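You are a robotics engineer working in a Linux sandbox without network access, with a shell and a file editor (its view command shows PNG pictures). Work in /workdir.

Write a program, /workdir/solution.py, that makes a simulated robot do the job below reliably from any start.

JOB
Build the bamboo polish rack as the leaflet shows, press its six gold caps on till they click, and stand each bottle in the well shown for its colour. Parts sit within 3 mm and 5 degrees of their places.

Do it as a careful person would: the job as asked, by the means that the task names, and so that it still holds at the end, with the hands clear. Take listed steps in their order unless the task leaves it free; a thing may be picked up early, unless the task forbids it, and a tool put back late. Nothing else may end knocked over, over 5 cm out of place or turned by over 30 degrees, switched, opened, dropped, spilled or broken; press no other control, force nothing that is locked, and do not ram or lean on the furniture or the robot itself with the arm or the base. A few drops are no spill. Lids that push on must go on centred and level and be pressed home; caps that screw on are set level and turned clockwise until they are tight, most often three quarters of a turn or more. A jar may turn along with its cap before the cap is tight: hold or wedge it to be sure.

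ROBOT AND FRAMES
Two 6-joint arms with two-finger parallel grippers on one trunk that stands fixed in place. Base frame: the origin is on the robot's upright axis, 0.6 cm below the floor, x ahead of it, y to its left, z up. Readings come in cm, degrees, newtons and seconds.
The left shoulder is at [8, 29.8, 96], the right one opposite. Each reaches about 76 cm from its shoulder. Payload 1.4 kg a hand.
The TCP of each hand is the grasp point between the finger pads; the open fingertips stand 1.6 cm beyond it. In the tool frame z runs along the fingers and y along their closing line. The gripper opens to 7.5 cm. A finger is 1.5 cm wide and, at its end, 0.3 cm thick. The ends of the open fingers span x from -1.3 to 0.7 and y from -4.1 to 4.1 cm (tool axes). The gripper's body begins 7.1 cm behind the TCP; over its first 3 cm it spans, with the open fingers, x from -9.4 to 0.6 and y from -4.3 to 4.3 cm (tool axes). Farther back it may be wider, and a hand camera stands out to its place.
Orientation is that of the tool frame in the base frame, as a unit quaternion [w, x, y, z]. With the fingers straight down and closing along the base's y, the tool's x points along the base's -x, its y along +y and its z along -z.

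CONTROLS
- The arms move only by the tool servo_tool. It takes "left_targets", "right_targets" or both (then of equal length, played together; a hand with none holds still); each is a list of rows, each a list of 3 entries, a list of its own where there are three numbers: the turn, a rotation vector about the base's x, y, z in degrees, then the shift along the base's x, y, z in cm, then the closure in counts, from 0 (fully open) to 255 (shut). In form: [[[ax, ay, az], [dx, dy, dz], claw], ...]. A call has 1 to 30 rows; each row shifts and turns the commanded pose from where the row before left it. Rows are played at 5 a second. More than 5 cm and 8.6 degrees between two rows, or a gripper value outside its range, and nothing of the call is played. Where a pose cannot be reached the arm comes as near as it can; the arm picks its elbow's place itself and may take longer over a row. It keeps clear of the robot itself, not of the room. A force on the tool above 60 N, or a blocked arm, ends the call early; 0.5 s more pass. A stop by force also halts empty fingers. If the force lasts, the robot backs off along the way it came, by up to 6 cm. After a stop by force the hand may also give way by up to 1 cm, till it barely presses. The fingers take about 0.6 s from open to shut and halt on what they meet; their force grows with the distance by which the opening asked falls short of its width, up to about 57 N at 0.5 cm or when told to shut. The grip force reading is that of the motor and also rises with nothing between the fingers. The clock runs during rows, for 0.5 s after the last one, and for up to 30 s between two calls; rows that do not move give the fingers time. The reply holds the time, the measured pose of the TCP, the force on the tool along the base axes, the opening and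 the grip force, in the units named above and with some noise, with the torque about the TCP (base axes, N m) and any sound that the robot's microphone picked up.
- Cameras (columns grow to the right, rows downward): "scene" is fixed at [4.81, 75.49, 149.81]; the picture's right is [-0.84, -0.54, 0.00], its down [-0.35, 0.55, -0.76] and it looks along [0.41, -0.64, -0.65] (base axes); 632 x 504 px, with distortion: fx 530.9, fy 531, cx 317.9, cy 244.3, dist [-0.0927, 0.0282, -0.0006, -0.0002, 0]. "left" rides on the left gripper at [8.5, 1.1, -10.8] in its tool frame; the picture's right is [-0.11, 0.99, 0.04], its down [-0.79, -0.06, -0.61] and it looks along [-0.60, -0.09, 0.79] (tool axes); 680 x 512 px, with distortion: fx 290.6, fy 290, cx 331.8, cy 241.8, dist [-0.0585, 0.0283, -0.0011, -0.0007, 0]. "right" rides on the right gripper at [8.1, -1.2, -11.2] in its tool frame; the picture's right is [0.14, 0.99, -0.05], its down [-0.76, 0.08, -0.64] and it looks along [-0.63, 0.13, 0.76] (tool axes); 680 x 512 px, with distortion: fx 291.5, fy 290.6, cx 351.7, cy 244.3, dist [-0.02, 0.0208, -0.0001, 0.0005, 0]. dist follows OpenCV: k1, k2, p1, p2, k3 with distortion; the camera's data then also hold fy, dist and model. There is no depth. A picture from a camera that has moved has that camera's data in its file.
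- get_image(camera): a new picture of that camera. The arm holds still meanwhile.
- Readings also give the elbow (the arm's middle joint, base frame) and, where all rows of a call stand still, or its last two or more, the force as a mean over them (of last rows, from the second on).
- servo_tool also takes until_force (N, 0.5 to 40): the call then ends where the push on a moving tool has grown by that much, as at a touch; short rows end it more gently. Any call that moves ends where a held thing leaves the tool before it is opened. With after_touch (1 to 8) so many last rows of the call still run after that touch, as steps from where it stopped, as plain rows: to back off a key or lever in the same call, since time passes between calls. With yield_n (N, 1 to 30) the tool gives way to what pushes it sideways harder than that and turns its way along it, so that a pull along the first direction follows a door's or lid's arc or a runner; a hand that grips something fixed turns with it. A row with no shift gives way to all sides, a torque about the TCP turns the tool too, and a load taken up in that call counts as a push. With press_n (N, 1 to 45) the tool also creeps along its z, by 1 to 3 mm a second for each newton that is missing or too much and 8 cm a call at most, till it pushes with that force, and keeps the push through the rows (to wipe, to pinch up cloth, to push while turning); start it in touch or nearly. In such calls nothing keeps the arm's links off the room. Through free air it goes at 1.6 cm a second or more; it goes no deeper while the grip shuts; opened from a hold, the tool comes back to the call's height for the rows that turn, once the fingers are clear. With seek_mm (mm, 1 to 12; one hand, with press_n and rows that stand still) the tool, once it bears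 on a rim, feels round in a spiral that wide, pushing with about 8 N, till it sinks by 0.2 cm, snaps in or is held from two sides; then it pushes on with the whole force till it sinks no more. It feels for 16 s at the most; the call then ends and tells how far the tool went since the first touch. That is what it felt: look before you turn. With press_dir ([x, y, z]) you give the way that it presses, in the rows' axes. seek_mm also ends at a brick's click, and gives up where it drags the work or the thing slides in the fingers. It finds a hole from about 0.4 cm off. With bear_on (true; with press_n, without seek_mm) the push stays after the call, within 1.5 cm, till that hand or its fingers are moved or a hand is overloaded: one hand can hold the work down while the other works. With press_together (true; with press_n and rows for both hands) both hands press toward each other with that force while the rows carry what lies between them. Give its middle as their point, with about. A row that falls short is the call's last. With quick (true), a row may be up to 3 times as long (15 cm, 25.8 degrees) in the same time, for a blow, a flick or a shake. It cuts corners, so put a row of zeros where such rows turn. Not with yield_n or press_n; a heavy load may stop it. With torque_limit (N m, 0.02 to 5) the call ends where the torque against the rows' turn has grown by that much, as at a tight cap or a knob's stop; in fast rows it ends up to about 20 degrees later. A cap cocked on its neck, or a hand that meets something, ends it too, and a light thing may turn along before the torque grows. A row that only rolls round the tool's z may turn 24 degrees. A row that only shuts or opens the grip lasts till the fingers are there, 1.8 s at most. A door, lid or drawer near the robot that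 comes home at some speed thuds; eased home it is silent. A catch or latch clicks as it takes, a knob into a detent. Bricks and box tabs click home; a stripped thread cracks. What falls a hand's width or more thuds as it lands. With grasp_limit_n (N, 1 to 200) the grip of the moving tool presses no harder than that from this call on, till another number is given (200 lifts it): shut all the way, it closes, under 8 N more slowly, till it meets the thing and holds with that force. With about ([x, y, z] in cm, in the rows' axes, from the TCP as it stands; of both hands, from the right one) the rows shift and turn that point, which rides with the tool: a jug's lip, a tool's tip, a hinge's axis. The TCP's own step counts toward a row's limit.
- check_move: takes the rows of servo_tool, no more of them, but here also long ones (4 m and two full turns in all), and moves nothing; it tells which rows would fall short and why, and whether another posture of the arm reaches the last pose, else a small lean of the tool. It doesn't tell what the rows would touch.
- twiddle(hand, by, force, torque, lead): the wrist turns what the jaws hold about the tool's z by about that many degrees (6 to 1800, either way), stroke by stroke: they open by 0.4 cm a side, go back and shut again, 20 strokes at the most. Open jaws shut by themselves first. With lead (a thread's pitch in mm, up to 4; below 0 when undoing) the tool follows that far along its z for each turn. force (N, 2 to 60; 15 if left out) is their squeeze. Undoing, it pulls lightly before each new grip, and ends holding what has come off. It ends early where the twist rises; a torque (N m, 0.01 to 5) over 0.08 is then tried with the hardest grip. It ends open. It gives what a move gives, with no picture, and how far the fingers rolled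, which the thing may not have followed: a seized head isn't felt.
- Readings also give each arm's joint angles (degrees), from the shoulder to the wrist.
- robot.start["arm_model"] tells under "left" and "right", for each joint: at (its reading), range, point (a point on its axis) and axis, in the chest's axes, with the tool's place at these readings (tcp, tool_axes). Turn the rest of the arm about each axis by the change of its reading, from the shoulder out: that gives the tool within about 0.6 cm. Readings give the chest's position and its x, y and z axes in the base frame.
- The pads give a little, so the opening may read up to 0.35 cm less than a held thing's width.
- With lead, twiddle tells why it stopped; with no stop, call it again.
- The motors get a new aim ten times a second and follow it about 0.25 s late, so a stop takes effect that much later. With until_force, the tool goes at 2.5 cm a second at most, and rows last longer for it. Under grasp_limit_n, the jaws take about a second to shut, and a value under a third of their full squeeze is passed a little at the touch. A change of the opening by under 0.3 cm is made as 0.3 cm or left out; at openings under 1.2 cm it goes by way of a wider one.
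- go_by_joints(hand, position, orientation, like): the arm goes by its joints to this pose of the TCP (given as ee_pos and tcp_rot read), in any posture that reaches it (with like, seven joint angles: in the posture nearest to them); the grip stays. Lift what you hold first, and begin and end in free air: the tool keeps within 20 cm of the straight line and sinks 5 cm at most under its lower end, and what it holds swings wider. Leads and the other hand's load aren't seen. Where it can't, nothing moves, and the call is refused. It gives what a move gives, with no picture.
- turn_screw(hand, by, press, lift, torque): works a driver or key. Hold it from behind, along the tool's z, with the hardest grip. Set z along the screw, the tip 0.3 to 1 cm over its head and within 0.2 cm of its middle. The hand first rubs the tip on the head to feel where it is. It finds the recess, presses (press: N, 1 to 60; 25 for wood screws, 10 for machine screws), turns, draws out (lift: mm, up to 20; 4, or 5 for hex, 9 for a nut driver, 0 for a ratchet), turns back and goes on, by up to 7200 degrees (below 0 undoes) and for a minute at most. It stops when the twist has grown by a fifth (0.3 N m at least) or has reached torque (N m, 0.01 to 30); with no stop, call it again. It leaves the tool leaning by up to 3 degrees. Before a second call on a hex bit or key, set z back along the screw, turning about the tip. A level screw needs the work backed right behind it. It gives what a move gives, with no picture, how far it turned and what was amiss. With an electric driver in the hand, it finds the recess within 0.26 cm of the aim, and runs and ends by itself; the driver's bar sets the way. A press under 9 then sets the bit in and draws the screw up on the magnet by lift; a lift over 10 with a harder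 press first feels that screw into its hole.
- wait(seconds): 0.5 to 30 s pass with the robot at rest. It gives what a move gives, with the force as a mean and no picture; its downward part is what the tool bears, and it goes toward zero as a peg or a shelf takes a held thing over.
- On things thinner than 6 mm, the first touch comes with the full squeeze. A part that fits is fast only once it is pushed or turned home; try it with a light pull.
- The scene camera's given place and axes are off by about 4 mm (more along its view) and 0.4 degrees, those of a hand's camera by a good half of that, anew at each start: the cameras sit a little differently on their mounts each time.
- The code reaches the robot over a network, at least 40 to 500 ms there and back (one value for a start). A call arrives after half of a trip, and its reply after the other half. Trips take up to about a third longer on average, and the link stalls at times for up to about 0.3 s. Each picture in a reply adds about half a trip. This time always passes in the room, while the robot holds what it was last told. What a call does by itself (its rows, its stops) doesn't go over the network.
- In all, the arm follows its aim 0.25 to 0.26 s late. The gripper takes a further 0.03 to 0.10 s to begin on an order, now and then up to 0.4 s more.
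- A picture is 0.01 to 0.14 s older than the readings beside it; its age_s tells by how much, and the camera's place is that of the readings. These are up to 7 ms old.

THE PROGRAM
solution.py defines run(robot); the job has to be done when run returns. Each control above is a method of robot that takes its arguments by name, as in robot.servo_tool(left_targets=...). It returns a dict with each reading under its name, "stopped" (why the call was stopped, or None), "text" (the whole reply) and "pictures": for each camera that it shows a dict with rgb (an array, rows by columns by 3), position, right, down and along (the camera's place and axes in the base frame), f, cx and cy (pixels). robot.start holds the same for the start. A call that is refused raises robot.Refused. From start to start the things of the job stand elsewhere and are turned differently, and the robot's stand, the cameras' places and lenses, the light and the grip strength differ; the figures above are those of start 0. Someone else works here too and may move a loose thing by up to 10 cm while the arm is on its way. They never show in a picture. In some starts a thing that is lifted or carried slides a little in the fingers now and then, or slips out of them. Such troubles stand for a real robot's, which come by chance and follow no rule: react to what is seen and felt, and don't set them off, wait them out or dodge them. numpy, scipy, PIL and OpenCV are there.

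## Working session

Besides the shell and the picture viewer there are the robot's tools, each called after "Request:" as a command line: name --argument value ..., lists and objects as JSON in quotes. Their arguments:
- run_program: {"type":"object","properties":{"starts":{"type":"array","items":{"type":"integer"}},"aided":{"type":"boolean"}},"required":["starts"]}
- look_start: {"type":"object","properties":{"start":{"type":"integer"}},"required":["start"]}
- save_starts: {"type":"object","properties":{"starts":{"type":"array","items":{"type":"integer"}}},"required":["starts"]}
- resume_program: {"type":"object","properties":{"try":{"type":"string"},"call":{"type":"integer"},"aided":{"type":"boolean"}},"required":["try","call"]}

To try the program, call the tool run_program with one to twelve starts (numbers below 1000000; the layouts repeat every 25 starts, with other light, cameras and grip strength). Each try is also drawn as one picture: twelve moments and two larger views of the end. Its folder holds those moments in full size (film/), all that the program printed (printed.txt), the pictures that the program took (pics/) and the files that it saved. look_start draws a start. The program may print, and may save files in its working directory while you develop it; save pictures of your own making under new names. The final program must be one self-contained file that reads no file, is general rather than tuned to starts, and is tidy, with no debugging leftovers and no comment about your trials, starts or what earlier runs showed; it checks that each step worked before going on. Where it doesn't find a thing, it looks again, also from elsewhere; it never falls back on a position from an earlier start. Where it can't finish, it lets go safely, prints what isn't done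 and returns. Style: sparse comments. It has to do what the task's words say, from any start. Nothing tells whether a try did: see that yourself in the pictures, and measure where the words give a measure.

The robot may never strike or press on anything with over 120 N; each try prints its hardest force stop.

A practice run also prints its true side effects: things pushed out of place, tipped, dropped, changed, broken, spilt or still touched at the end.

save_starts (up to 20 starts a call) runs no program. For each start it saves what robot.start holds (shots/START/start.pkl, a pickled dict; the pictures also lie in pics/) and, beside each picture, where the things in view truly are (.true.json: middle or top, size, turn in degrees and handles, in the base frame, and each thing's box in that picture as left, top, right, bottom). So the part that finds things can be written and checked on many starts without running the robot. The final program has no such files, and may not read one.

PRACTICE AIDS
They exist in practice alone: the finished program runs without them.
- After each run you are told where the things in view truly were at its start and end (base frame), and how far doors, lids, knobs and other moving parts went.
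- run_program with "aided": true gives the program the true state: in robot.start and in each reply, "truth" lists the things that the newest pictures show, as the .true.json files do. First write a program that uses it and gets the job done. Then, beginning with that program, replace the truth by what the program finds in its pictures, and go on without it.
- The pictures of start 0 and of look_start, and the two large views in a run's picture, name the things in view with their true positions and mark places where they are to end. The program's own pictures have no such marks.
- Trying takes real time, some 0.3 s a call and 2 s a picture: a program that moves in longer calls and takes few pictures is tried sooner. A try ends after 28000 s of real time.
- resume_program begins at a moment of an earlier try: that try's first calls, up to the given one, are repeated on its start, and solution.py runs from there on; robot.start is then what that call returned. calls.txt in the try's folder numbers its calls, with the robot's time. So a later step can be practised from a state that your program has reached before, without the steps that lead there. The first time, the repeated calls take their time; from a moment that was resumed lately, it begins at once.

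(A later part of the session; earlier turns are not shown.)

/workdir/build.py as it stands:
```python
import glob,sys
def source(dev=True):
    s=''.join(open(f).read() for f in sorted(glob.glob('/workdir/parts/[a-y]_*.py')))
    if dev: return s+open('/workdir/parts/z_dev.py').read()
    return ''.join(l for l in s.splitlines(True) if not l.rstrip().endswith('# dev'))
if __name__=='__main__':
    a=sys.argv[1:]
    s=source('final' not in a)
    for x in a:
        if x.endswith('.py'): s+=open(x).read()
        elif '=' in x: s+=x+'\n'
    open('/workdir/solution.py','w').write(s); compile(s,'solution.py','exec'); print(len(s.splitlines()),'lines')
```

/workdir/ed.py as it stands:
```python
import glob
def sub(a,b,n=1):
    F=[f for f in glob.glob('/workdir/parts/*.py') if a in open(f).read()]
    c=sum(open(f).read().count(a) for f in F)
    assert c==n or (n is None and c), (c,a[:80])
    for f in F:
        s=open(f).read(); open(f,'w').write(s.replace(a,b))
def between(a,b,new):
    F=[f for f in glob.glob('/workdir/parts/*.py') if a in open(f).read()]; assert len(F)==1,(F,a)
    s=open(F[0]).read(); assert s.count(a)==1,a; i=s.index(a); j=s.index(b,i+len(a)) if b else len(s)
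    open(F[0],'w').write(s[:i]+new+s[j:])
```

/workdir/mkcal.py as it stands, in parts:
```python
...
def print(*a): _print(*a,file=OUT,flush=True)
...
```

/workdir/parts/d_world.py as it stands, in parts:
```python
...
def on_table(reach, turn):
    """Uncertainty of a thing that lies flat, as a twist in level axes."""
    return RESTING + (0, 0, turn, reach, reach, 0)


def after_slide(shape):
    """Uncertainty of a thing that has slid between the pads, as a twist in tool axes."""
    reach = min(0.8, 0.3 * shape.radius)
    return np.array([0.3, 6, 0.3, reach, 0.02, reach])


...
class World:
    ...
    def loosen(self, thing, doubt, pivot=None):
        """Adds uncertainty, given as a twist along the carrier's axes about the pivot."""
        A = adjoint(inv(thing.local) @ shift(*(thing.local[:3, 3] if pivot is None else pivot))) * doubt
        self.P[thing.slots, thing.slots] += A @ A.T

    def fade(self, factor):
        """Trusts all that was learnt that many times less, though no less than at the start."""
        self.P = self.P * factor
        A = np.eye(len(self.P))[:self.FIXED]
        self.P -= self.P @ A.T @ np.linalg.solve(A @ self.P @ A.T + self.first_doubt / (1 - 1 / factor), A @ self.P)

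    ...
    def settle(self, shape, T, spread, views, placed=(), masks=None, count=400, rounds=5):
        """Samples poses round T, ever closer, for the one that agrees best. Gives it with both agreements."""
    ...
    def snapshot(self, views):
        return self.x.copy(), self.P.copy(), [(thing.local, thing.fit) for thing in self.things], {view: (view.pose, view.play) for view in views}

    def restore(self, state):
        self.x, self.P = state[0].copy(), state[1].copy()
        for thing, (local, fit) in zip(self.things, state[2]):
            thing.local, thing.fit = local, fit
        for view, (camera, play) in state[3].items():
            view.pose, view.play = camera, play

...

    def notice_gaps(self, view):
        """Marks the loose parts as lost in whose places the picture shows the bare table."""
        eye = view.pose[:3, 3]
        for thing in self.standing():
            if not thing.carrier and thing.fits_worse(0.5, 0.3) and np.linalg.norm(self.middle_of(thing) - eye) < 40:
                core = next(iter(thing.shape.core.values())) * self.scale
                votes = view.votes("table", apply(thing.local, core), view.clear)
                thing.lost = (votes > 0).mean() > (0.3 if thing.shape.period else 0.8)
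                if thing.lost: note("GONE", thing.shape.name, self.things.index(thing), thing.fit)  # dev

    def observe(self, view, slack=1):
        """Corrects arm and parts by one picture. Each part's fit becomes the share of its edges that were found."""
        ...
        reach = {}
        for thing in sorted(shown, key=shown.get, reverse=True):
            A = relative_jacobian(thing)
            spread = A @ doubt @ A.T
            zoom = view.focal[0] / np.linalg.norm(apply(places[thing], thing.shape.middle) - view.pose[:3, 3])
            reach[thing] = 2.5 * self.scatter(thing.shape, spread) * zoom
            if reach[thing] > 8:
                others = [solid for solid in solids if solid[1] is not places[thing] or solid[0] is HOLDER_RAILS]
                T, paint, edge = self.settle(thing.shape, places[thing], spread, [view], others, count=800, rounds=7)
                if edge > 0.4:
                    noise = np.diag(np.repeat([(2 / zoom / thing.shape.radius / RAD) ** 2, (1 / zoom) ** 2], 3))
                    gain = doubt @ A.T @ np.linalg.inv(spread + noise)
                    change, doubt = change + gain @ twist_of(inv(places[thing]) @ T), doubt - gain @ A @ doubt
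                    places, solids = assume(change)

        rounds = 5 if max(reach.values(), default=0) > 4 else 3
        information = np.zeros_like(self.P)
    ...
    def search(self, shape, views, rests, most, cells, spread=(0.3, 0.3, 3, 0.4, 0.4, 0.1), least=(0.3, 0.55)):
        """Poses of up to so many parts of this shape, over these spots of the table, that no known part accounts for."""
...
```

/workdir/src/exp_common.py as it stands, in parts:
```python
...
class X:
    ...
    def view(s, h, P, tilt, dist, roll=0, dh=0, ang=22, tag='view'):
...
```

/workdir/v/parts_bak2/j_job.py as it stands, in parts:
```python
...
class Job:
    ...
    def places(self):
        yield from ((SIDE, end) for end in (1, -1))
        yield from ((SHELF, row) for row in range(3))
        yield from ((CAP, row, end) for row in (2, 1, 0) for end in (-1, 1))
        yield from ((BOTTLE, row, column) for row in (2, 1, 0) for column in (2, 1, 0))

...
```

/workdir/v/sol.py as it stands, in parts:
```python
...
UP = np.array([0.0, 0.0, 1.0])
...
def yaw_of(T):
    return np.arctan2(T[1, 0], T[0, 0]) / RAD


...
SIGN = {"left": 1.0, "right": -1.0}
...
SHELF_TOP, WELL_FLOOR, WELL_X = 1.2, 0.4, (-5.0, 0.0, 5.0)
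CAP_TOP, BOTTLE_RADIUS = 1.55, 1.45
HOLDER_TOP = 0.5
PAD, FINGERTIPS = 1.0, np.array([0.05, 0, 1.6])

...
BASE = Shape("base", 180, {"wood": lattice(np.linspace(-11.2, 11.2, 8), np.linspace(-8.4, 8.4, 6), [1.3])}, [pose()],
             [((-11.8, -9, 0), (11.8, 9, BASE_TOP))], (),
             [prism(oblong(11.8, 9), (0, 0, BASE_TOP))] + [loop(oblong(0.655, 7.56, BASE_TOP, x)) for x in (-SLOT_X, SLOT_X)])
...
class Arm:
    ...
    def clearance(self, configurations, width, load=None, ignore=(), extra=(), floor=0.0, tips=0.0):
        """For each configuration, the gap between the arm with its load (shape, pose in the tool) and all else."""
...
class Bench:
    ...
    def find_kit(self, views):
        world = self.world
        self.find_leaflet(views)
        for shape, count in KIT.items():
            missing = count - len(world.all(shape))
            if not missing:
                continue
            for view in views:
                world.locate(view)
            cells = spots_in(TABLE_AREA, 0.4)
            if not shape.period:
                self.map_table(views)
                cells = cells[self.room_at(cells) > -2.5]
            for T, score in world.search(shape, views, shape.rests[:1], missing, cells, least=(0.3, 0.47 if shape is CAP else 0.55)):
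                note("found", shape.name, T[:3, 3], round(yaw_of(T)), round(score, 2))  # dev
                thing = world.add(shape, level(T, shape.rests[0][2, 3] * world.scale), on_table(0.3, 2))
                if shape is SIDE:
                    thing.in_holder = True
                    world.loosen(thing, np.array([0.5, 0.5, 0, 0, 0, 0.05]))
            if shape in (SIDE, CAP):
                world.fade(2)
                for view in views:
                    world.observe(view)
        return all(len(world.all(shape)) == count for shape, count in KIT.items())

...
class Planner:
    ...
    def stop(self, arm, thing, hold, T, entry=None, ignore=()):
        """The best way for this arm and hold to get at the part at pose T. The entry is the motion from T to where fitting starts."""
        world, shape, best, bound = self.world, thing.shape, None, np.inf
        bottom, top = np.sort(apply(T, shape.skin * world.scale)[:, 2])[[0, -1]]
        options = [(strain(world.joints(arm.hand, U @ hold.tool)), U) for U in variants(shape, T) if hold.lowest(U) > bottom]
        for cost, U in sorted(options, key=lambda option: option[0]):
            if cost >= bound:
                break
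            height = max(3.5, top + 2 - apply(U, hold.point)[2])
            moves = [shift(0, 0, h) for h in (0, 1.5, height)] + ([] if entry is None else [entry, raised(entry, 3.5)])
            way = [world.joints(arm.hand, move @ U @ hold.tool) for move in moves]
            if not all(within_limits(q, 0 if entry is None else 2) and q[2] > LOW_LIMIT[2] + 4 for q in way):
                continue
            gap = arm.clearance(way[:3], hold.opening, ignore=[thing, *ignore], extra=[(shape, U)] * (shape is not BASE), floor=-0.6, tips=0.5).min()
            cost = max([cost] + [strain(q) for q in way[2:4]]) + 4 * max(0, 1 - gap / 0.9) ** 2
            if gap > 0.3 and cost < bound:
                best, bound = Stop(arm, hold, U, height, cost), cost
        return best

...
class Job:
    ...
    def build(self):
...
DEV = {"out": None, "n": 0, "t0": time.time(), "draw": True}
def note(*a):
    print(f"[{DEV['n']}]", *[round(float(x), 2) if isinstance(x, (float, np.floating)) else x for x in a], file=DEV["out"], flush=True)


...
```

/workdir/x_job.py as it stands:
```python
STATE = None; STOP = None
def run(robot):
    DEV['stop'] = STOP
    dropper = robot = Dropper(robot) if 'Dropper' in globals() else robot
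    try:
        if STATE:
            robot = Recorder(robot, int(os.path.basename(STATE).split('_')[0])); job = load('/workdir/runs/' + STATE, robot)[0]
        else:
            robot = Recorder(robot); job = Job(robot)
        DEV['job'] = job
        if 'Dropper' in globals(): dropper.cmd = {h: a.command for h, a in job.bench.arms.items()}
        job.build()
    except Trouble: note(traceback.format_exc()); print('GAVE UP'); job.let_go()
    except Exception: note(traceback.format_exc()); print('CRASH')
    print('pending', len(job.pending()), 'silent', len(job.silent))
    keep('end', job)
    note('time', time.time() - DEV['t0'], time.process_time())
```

```bash
cd /workdir && sed -n 1,302p parts/d_world.py
```

```text
# ---------------------------------------------------------------- what is where

RESTING = np.array([0.15, 0.15, 0, 0, 0, 0.02])


def on_table(reach, turn):
    """Uncertainty of a thing that lies flat, as a twist in level axes."""
    return RESTING + (0, 0, turn, reach, reach, 0)


def after_slide(shape):
    """Uncertainty of a thing that has slid between the pads, as a twist in tool axes."""
    reach = min(0.8, 0.3 * shape.radius)
    return np.array([0.3, 6, 0.3, reach, 0.02, reach])


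class Thing:
    """A part. Its pose is kept relative to its carrier: the table (None), a hand (its name) or the base."""

    def __init__(self, shape, index):
        self.shape, self.slots = shape, slice(index, index + 6)
        self.carrier = self.local = self.fit = self.colour = None
        self.in_holder = self.lost = self.missed = self.just_found = False

    def fits_worse(self, wooden, turned):
        """Whether the last picture showed less than that share of its edges."""
        return self.fit is not None and self.fit < (wooden if self.shape.period else turned)


class World:
    """A Kalman filter over the arms' kinematic errors and the poses of the parts, fed by edges in the pictures."""

    HEIGHT, SCALE, STAND_LIMIT, FIXED = 0, 1, 2, 59
    ARM = {"left": slice(3, 31), "right": slice(31, 59)}
    OFFSET, SAG, STAND, MOUNT, PLAY = slice(0, 6), slice(6, 10), slice(10, 16), slice(16, 22), slice(22, 28)
    ARM_DOUBT = np.array([0.7, 1, 1, 4, 3, 3, 0.3, 0.5, 2, 3, 0.3, 0.6, 0.5, 1.5, 1.5, 1.0,
                          0.25, 0.25, 0.25, 0.2, 0.2, 0.3, 0.12, 0.05, 0.05, 0.1, 0.14, 0.14])

    def __init__(self, brackets):
        self.brackets = brackets
        self.forget()

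    def forget(self):
        self.things, self.grey, self.furniture, self.right_limit = [], {}, [], -50.0
        self.x = np.zeros(self.FIXED)
        self.x[:3] = 74.5, 0.96, 8.9
        self.P = np.diag(np.r_[1.5, 0.03, 0.3, self.ARM_DOUBT, self.ARM_DOUBT] ** 2)
        for hand in SIGN:
            self.x[self.ARM[hand]][self.SAG] = 0.4, 0.6, 3.8, 6.0
            # However the joints err, the fingertips are read to within about a centimetre.
            A = self.arm_jacobians(hand, np.array([0, 20, 95, 65, 0, 0]))[0][3:]
            A[:, self.HEIGHT] = 0
            self.P -= self.P @ A.T @ np.linalg.solve(A @ self.P @ A.T + 0.5 * np.eye(3), A @ self.P)
        self.first_doubt = self.P.copy()

    @property
    def scale(self):
        return self.x[self.SCALE]

    def joint_errors(self, hand, q):
        """Offsets, sag, and a misplaced stand, which the joints follow only up to a limit."""
        errors = self.x[self.ARM[hand]]
        stand = np.linalg.solve(jacobian(hand, q), errors[self.STAND])
        stand /= max(1, np.abs(stand).max() / self.x[self.STAND_LIMIT])
        return errors[self.OFFSET] + errors[self.PLAY] + stand + (0, *errors[self.SAG] * gravity_load(q), 0)

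    def links(self, hand, q):
        return raised(np.array(links(hand, q + self.joint_errors(hand, q))), -self.x[self.HEIGHT])

    def tool(self, hand, q):
        """Where the tool truly is at these joint readings."""
        return self.links(hand, q)[-1]

    def joints(self, hand, T, rounds=2):
        """The readings at which the tool truly is at T, or None out of reach."""
        q = true = ik(hand, raised(T, self.x[self.HEIGHT]))
        if not within_limits(true, -1):
            return None
        for _ in range(rounds):
            q = true - self.joint_errors(hand, np.maximum(q, LOW_LIMIT - 4))
        return q

    def bracket(self, hand):
        return self.brackets[hand] @ nudge(self.x[self.ARM[hand]][self.MOUNT])

    def arm_jacobians(self, hand, q):
        """Twists of the tool and of the camera, each in its own frame, for a change of each state."""
        tool = self.tool(hand, q)
        J = np.zeros((6, len(self.P)))
        for k in [self.HEIGHT, *range(self.FIXED)[self.ARM[hand]]]:
            self.x[k] += 1e-4
            D = inv(tool) @ self.tool(hand, q)
            self.x[k] -= 1e-4
            J[:, k] = np.array([D[2, 1] / RAD, D[0, 2] / RAD, D[1, 0] / RAD, *D[:3, 3]]) / 1e-4
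        camera = adjoint(inv(self.bracket(hand))) @ J
        camera[:, self.ARM[hand]][:, self.MOUNT] = np.eye(6)
        return J, camera

    def all(self, shape):
        return [thing for thing in self.things if thing.shape is shape]

    def place_of(self, thing, tool=None):
        if thing.carrier is None:
            return thing.local
        return (tool if thing.carrier in SIGN else thing.carrier.local) @ thing.local

    def middle_of(self, thing):
        return apply(self.place_of(thing), thing.shape.middle * self.scale)

    def top_of(self, thing):
        """Where a finger that comes down over the part's middle meets it."""
        top = apply(self.place_of(thing), thing.shape.skin * self.scale)[:, 2].max()
        return np.r_[self.middle_of(thing)[:2], top - (SHELF_TOP - WELL_FLOOR) * self.scale * (thing.shape is SHELF)]

    def standing(self):
        return [thing for thing in self.things if thing.carrier not in SIGN and not thing.lost and not (thing.carrier and thing.carrier.lost)]

    def placed(self):
        return [(thing.shape, self.place_of(thing)) for thing in self.standing()]

    def fixtures(self):
        return [(WALL, shift(0, self.right_limit, 0))] + self.furniture

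    def add(self, shape, T, doubt):
        thing = Thing(shape, len(self.P))
        self.P = np.pad(self.P, (0, 6))
        self.things.append(thing)
        self.put(thing, None, T, doubt)
        return thing

    def put(self, thing, carrier, local, doubt):
        thing.carrier, thing.local = carrier, local
        thing.lost = thing.missed = thing.in_holder = False
        self.P[thing.slots] = self.P[:, thing.slots] = 0
        self.loosen(thing, doubt)

    def loosen(self, thing, doubt, pivot=None):
        """Adds uncertainty, given as a twist along the carrier's axes about the pivot."""
        A = adjoint(inv(thing.local) @ shift(*(thing.local[:3, 3] if pivot is None else pivot))) * doubt
        self.P[thing.slots, thing.slots] += A @ A.T

    def fade(self, factor):
        """Trusts all that was learnt that many times less, though no less than at the start."""
        self.P = self.P * factor
        A = np.eye(len(self.P))[:self.FIXED]
        self.P -= self.P @ A.T @ np.linalg.solve(A @ self.P @ A.T + self.first_doubt / (1 - 1 / factor), A @ self.P)

    def age(self, held):
        """Lets old pictures count for less, and allows for a slip of the held part."""
        drift = np.r_[0, 0, 0, self.ARM_DOUBT, self.ARM_DOUBT] * 0.004
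        self.P[:self.FIXED, :self.FIXED] += np.diag(drift ** 2)
        for thing in self.standing():
            self.loosen(thing, np.array([0.02, 0.02, 0.03, 0.015, 0.015, 0.002]) * (0.4 if thing.carrier else 1))
        if held:
            self.loosen(held, np.array([0.05, 0.5, 0.05, 0.04, 0.005, 0.04]), np.zeros(3))

    def carried(self, thing, tool_J):
        """The twist that a change of each state gives a part by way of its carrier."""
        if thing.carrier in SIGN:
            return adjoint(inv(thing.local)) @ tool_J
        A = np.zeros((6, len(self.P)))
        if thing.carrier:
            A[:, thing.carrier.slots] = adjoint(inv(thing.local))
        return A

    def hand_over(self, thing, carrier, hand, q):
        """Passes a part to or from the hand, keeping what is known of its pose."""
        tool, tool_J = self.tool(hand, q), self.arm_jacobians(hand, q)[0]
        T, F = self.place_of(thing, tool), np.eye(len(self.P))
        F[thing.slots] += self.carried(thing, tool_J)
        thing.carrier, thing.local, thing.in_holder = carrier, np.eye(4), False
        thing.local = inv(self.place_of(thing, tool)) @ T
        F[thing.slots] -= self.carried(thing, tool_J)
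        self.P = F @ self.P @ F.T

    def reframe(self, thing, turn):
        """Turns a symmetrical part's frame within it."""
        F = np.eye(len(self.P))
        F[thing.slots, thing.slots] = adjoint(inv(turn))
        thing.local, self.P = thing.local @ turn, F @ self.P @ F.T

    def constrain(self, thing, local, free, doubt, pivot):
        """Moves a part to where its contacts put it; only along the free axes does the earlier uncertainty stay."""
        A, F = adjoint(inv(local) @ shift(*pivot)), np.eye(len(self.P))
        F[thing.slots, thing.slots] = (A * free) @ np.linalg.inv(A)
        thing.local, self.P = local, F @ self.P @ F.T
        self.loosen(thing, np.array(doubt), pivot)

    def locate(self, view):
        """Sets the view's camera pose from the present calibration."""
        self.x[self.ARM[view.hand]][self.PLAY] = view.play
        view.pose = self.tool(view.hand, view.q) @ self.bracket(view.hand)
        view.grey = self.grey.get(view.hand)
        if view.clear is None:
            view.hide_gripper(self.bracket(view.hand))

    def hidden(self, points, eye, placed):
        out = np.zeros(len(points), bool)
        rays = unit(points - eye)
        for shape, T in placed:
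            to_middle = apply(T, shape.middle * self.scale) - eye
            near = (to_middle @ to_middle - (rays @ to_middle) ** 2 < shape.radius ** 2) & ~out
            if near.any():
                out[near] = shape.blocks(apply(inv(T), points[near]) / self.scale, apply(inv(T), eye) / self.scale)
        return out

    def visible_outline(self, view, shape, T, placed, held=False):
        """Local points, pixels and pixel normals of the edges that the view should show."""
        eye = view.pose[:3, 3]
        points, tangents = shape.outline(apply(inv(T), eye) / self.scale)
        points = points * self.scale
        seen = inv(view.pose) @ T
        uv = view.project(apply(seen, points))
        keep = view.at(view.barely_clear if held and shape is CAP else view.clear, uv)
        keep[keep] = ~self.hidden(apply(T, points[keep]), eye, placed)
        points, uv = points[keep], uv[keep]
        normal = unit(view.project(apply(seen, points + 0.02 * tangents[keep])) - uv)[:, ::-1] * (1, -1)
        return points, uv, normal

    def agreement(self, shape, poses, views, outlines=None, blur=3.0, masks=None):
        """How well each pose agrees with the paint in the views and, given outlines, with their edges."""
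        paint = {name: np.zeros((2, len(poses))) for name in shape.core}
        edge = np.zeros((2, len(poses)))
        for k, view in enumerate(views):
            seen = inv(view.pose) @ poses
            for name, points in shape.core.items():
                uv = view.project(apply_all(seen, points * self.scale))
                votes = view.at(view.paint(name), uv) * (view.at(masks[k], uv) if masks else 1)
                paint[name] += votes.mean(1), np.abs(votes).mean(1)
            if outlines and len(outlines[k][0]):
                points, _, normal = outlines[k]
                uv = view.project(apply_all(seen, points))
                layer = np.round(np.arctan2(normal[:, 1], normal[:, 0]) / RAD / 30).astype(int) % 6
                clear = view.at(view.clear, uv)
                near = np.maximum(0, 1 - view.at(view.edge_distances(shape is CAP and poses[0, 2, 3] < BASE_TOP), uv, layer) / (4 * blur))
                edge[0] += np.where(clear, near, 0.3).sum(1)
                edge[1] += len(points)
        return np.min([votes / (count + 0.1) for votes, count in paint.values()], 0), edge[0] / (edge[1] + 1)

    def settle(self, shape, T, spread, views, placed=(), masks=None, count=400, rounds=5):
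        """Samples poses round T, ever closer, for the one that agrees best. Gives it with both agreements."""
        random = np.random.default_rng(0)
        mean, weigh = np.zeros(6), np.linalg.inv(spread + 1e-8 * np.eye(6))
        for _ in range(rounds):
            centre = T @ nudge(mean)
            outlines = [self.visible_outline(view, shape, centre, [(shape, centre), *placed]) for view in views]
            outlines = [[part[::1 + len(part) // 90] for part in outline] for outline in outlines]
            twists = mean + random.standard_normal((count, 6)) @ np.linalg.cholesky(spread + 1e-8 * np.eye(6)).T
            twists[0] = mean
            nearest = min(np.linalg.norm(view.pose[:3, 3] - centre[:3, 3]) for view in views)
            blur = np.clip(1.5 * self.scatter(shape, spread) * views[0].focal[0] / nearest, 3, 40)
            paint, edge = self.agreement(shape, T @ nudges(twists), views, outlines, blur, masks)
            score = 0.5 * paint + edge - 0.002 * ((twists @ weigh) * twists).sum(1)
            best = twists[np.argsort(-score)[:count // 16]]
            mean, spread = best[0], (best - best[0]).T @ (best - best[0]) / len(best) * 0.6 + 0.02 * spread
        paint, edge = self.agreement(shape, (T @ nudge(mean))[None], views, outlines, 3.0, masks)
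        return T @ nudge(mean), paint[0], edge[0]

    @staticmethod
    def scatter(shape, spread):
        """Roughly how far the points of a shape stray under this covariance of its twist."""
        points = shape.skin[::1 + len(shape.skin) // 12] * (1 if shape.period else UP)
        rows = np.concatenate([np.cross(points[:, None], np.eye(3)) * RAD, np.tile(np.eye(3), (len(points), 1, 1))], 2)
        return np.sqrt(max(((rows @ spread) * rows).sum() / len(points) / 2, 0))

    def snapshot(self, views):
        return self.x.copy(), self.P.copy(), [(thing.local, thing.fit) for thing in self.things], {view: (view.pose, view.play) for view in views}

    def restore(self, state):
        self.x, self.P = state[0].copy(), state[1].copy()
        for thing, (local, fit) in zip(self.things, state[2]):
            thing.local, thing.fit = local, fit
        for view, (camera, play) in state[3].items():
            view.pose, view.play = camera, play

    def track(self, view):
        """Observes a picture. Where parts don't fit, it tries again, doubting first the arm, then those parts."""
        before = self.snapshot([view])
        quality = self.observe(view)
        best = self.snapshot([view])
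        for doubt_arm in (True, False):
            misfits = [thing for thing in self.things if thing.fits_worse(*((0.8, 0.6) if thing.carrier in SIGN else (0.55, 0.35)))]
            if not misfits or doubt_arm and quality > 0.65:
                continue
            self.restore(before)
            if doubt_arm:
                self.fade(6)
            else:
                for thing in misfits:
                    if thing.carrier in SIGN:
                        self.loosen(thing, after_slide(thing.shape), PAD * UP)
                    else:
                        self.loosen(thing, np.array([1.5, 1.5, 0.5, 0.1, 0.1, 0.15]) if thing.carrier or thing.in_holder else on_table(0.6, 3))
            other = self.observe(view, 4 if doubt_arm else 1)
            note("  retrack", doubt_arm, [t.shape.name for t in misfits], quality, other)  # dev
            if other > quality and np.mean([thing.fit or 0 for thing in misfits]) > 0.15 + np.mean([best[2][self.things.index(thing)][1] for thing in misfits]):
                quality, best = other, self.snapshot([view])
            self.restore(best)
        view.fits = {thing: thing.fit for thing in self.things if thing.fit is not None}
        self.notice_gaps(view)
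```

```bash
cd /workdir && cat > lint.py <<'E'
import ast,build,collections,re,builtins
s=build.source(False); t=ast.parse(s)
loads=collections.Counter(); attrs=collections.Counter(); stores=collections.Counter()
for n in ast.walk(t):
    if isinstance(n,ast.Name) and isinstance(n.ctx,ast.Load): loads[n.id]+=1
    if isinstance(n,ast.Attribute): (attrs if isinstance(n.ctx,ast.Load) else stores)[n.attr]+=1
top=set()
for n in t.body:
    names=[x.id for x in ast.walk(n) if isinstance(x,ast.Name) and isinstance(x.ctx,ast.Store)] if isinstance(n,ast.Assign) else [n.name] if hasattr(n,'name') else [(a.asname or a.name) for a in getattr(n,'names',[])]
    top|=set(names)
    for x in names:
        if not loads[x] and x!='run': print('unused global',x)
    if isinstance(n,ast.ClassDef):
        for m in n.body:
            if isinstance(m,ast.FunctionDef) and not attrs[m.name] and m.name!='__init__': print('unused method',n.name,m.name)
print('attrs never read',[a for a in stores if not attrs[a]])
for f in [f for n in t.body for f in ([n] if isinstance(n,ast.FunctionDef) else n.body if isinstance(n,ast.ClassDef) else []) if isinstance(f,ast.FunctionDef)]:
    L={x.id for x in ast.walk(f) if isinstance(x,ast.Name) and isinstance(x.ctx,ast.Load)}
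    S={x.id for x in ast.walk(f) if isinstance(x,ast.Name) and isinstance(x.ctx,ast.Store)}|{a.arg for a in ast.walk(f) if isinstance(a,ast.arg)}|{x.name for x in ast.walk(f) if isinstance(x,(ast.FunctionDef,ast.ExceptHandler)) and x is not f and x.name}
    if S-L-{'_','self'}: print('unused local',f.name,S-L-{'_','self'})
    if L-S-top-set(dir(builtins)): print('UNDEFINED',f.name,L-S-top-set(dir(builtins)))
for k,l in enumerate(s.splitlines(),1):
    if len(l)>140: print(k,len(l),l.strip()[:70])
    if re.search(r'\b(note|keep|saw)\(|DEV|true_near|truth|trial',l): print('LEFT',k,l)
print(len(s.splitlines()))
E
python3 lint.py
```

```text
unused global CAP_TOP
attrs never read []
unused local observe {'paint'}
unused local find_kit {'score'}
595 142 return [thing for thing in self.things if thing.carrier not in SIGN an
746 146 return self.x.copy(), self.P.copy(), [(thing.local, thing.fit) for thi
772 143 self.loosen(thing, np.array([1.5, 1.5, 0.5, 0.1, 0.1, 0.15]) if thing.
774 160 if other > quality and np.mean([thing.fit or 0 for thing in misfits]) 
1754 149 gap = arm.clearance(way[:3], hold.opening, ignore=[thing, *ignore], ex
2418
```

```bash
cd /workdir && cat > e1.py <<'E'
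from ed import *
sub('CAP_TOP, BOTTLE_RADIUS = 1.55, 1.45\nHOLDER_TOP = 0.5\n','BOTTLE_RADIUS, HOLDER_TOP = 1.45, 0.5\n')
sub('T, paint, edge = self.settle(thing.shape, places[thing], spread','T, _, edge = self.settle(thing.shape, places[thing], spread')
sub('''            for T, score in world.search(shape, views, shape.rests[:1], missing''','''            for T, _ in world.search(shape, views, shape.rests[:1], missing''')
sub('round(yaw_of(T)), round(score, 2))  # dev\n                thing = world.add','round(yaw_of(T)), round(_, 2))  # dev\n                thing = world.add')
sub('''        return [thing for thing in self.things if thing.carrier not in SIGN and not thing.lost and not (thing.carrier and thing.carrier.lost)]''',
'''        return [thing for thing in self.things if not (thing.carrier in SIGN or thing.lost or thing.carrier and thing.carrier.lost)]''')
sub('''        return self.x.copy(), self.P.copy(), [(thing.local, thing.fit) for thing in self.things], {view: (view.pose, view.play) for view in views}''',
'''        parts = [(thing.local, thing.fit) for thing in self.things]
        return self.x.copy(), self.P.copy(), parts, {view: (view.pose, view.play) for view in views}''')
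between('''            self.restore(before)
            if doubt_arm:''','''                quality, best = other, self.snapshot([view])''','''            poor = np.mean([thing.fit for thing in misfits])
            self.restore(before)
            if doubt_arm:
                self.fade(6)
            else:
                for thing in misfits:
                    self.distrust(thing)
            other = self.observe(view, 4 if doubt_arm else 1)
            note("  retrack", doubt_arm, [t.shape.name for t in misfits], quality, other)  # dev
            if other > quality and np.mean([thing.fit or 0 for thing in misfits]) > poor + 0.15:
''')
sub('''    def notice_gaps(self, view):''','''    def distrust(self, thing):
        if thing.carrier in SIGN:
            self.loosen(thing, after_slide(thing.shape), PAD * UP)
        else:
            self.loosen(thing, np.array([1.5, 1.5, 0.5, 0.1, 0.1, 0.15]) if thing.carrier or thing.in_holder else on_table(0.6, 3))

    def notice_gaps(self, view):''')
sub('''            gap = arm.clearance(way[:3], hold.opening, ignore=[thing, *ignore], extra=[(shape, U)] * (shape is not BASE), floor=-0.6, tips=0.5).min()
''','''            itself = [] if shape is BASE else [(shape, U)]
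            gap = arm.clearance(way[:3], hold.opening, ignore=[thing, *ignore], extra=itself, floor=-0.6, tips=0.5).min()
''')
E
python3 e1.py; python3 lint.py; sed -n '/def track/,/def notice_gaps/p' parts/d_world.py; python3 -c "
import cv2
im=cv2.imread('/workdir/runs/051_start105/film.png'); print(im.shape); h=im.shape[0]; cv2.imwrite('/workdir/v/m.png',im[int(h*.58):])"
```

```text
attrs never read []
2423
    def track(self, view):
        """Observes a picture. Where parts don't fit, it tries again, doubting first the arm, then those parts."""
        before = self.snapshot([view])
        quality = self.observe(view)
        best = self.snapshot([view])
        for doubt_arm in (True, False):
            misfits = [thing for thing in self.things if thing.fits_worse(*((0.8, 0.6) if thing.carrier in SIGN else (0.55, 0.35)))]
            if not misfits or doubt_arm and quality > 0.65:
                continue
            poor = np.mean([thing.fit for thing in misfits])
            self.restore(before)
            if doubt_arm:
                self.fade(6)
            else:
                for thing in misfits:
                    self.distrust(thing)
            other = self.observe(view, 4 if doubt_arm else 1)
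            note("  retrack", doubt_arm, [t.shape.name for t in misfits], quality, other)  # dev
            if other > quality and np.mean([thing.fit or 0 for thing in misfits]) > poor + 0.15:
                quality, best = other, self.snapshot([view])
            self.restore(best)
        view.fits = {thing: thing.fit for thing in self.things if thing.fit is not None}
        self.notice_gaps(view)

    def distrust(self, thing):
        if thing.carrier in SIGN:
            self.loosen(thing, after_slide(thing.shape), PAD * UP)
        else:
            self.loosen(thing, np.array([1.5, 1.5, 0.5, 0.1, 0.1, 0.15]) if thing.carrier or thing.in_holder else on_table(0.6, 3))

    def notice_gaps(self, view):
(1000, 1280, 3)
```

View /workdir/v/m.png

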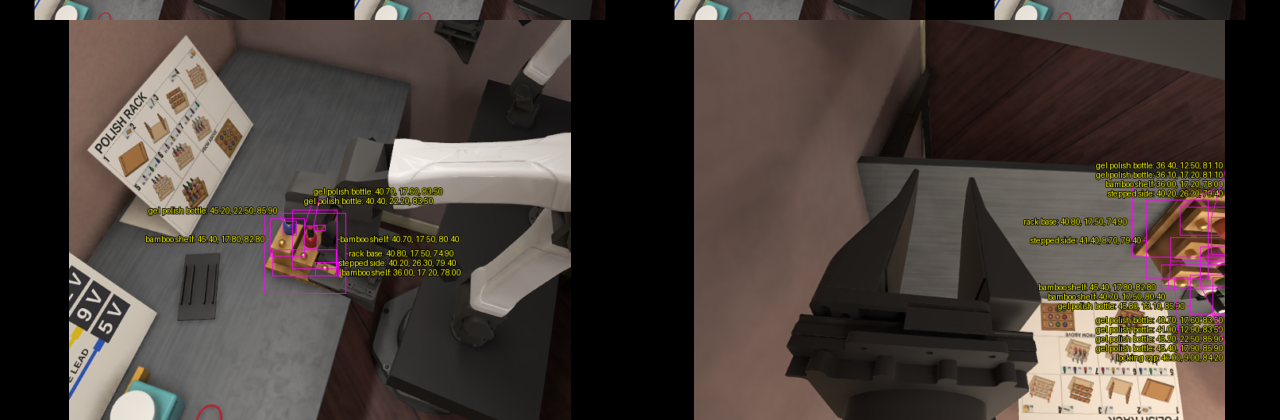

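```bash
cd /workdir; rm -rf v/parts_bak6; cp -r parts v/parts_bak6; python3 build.py x_job.py
```

```text
2555 lines
```

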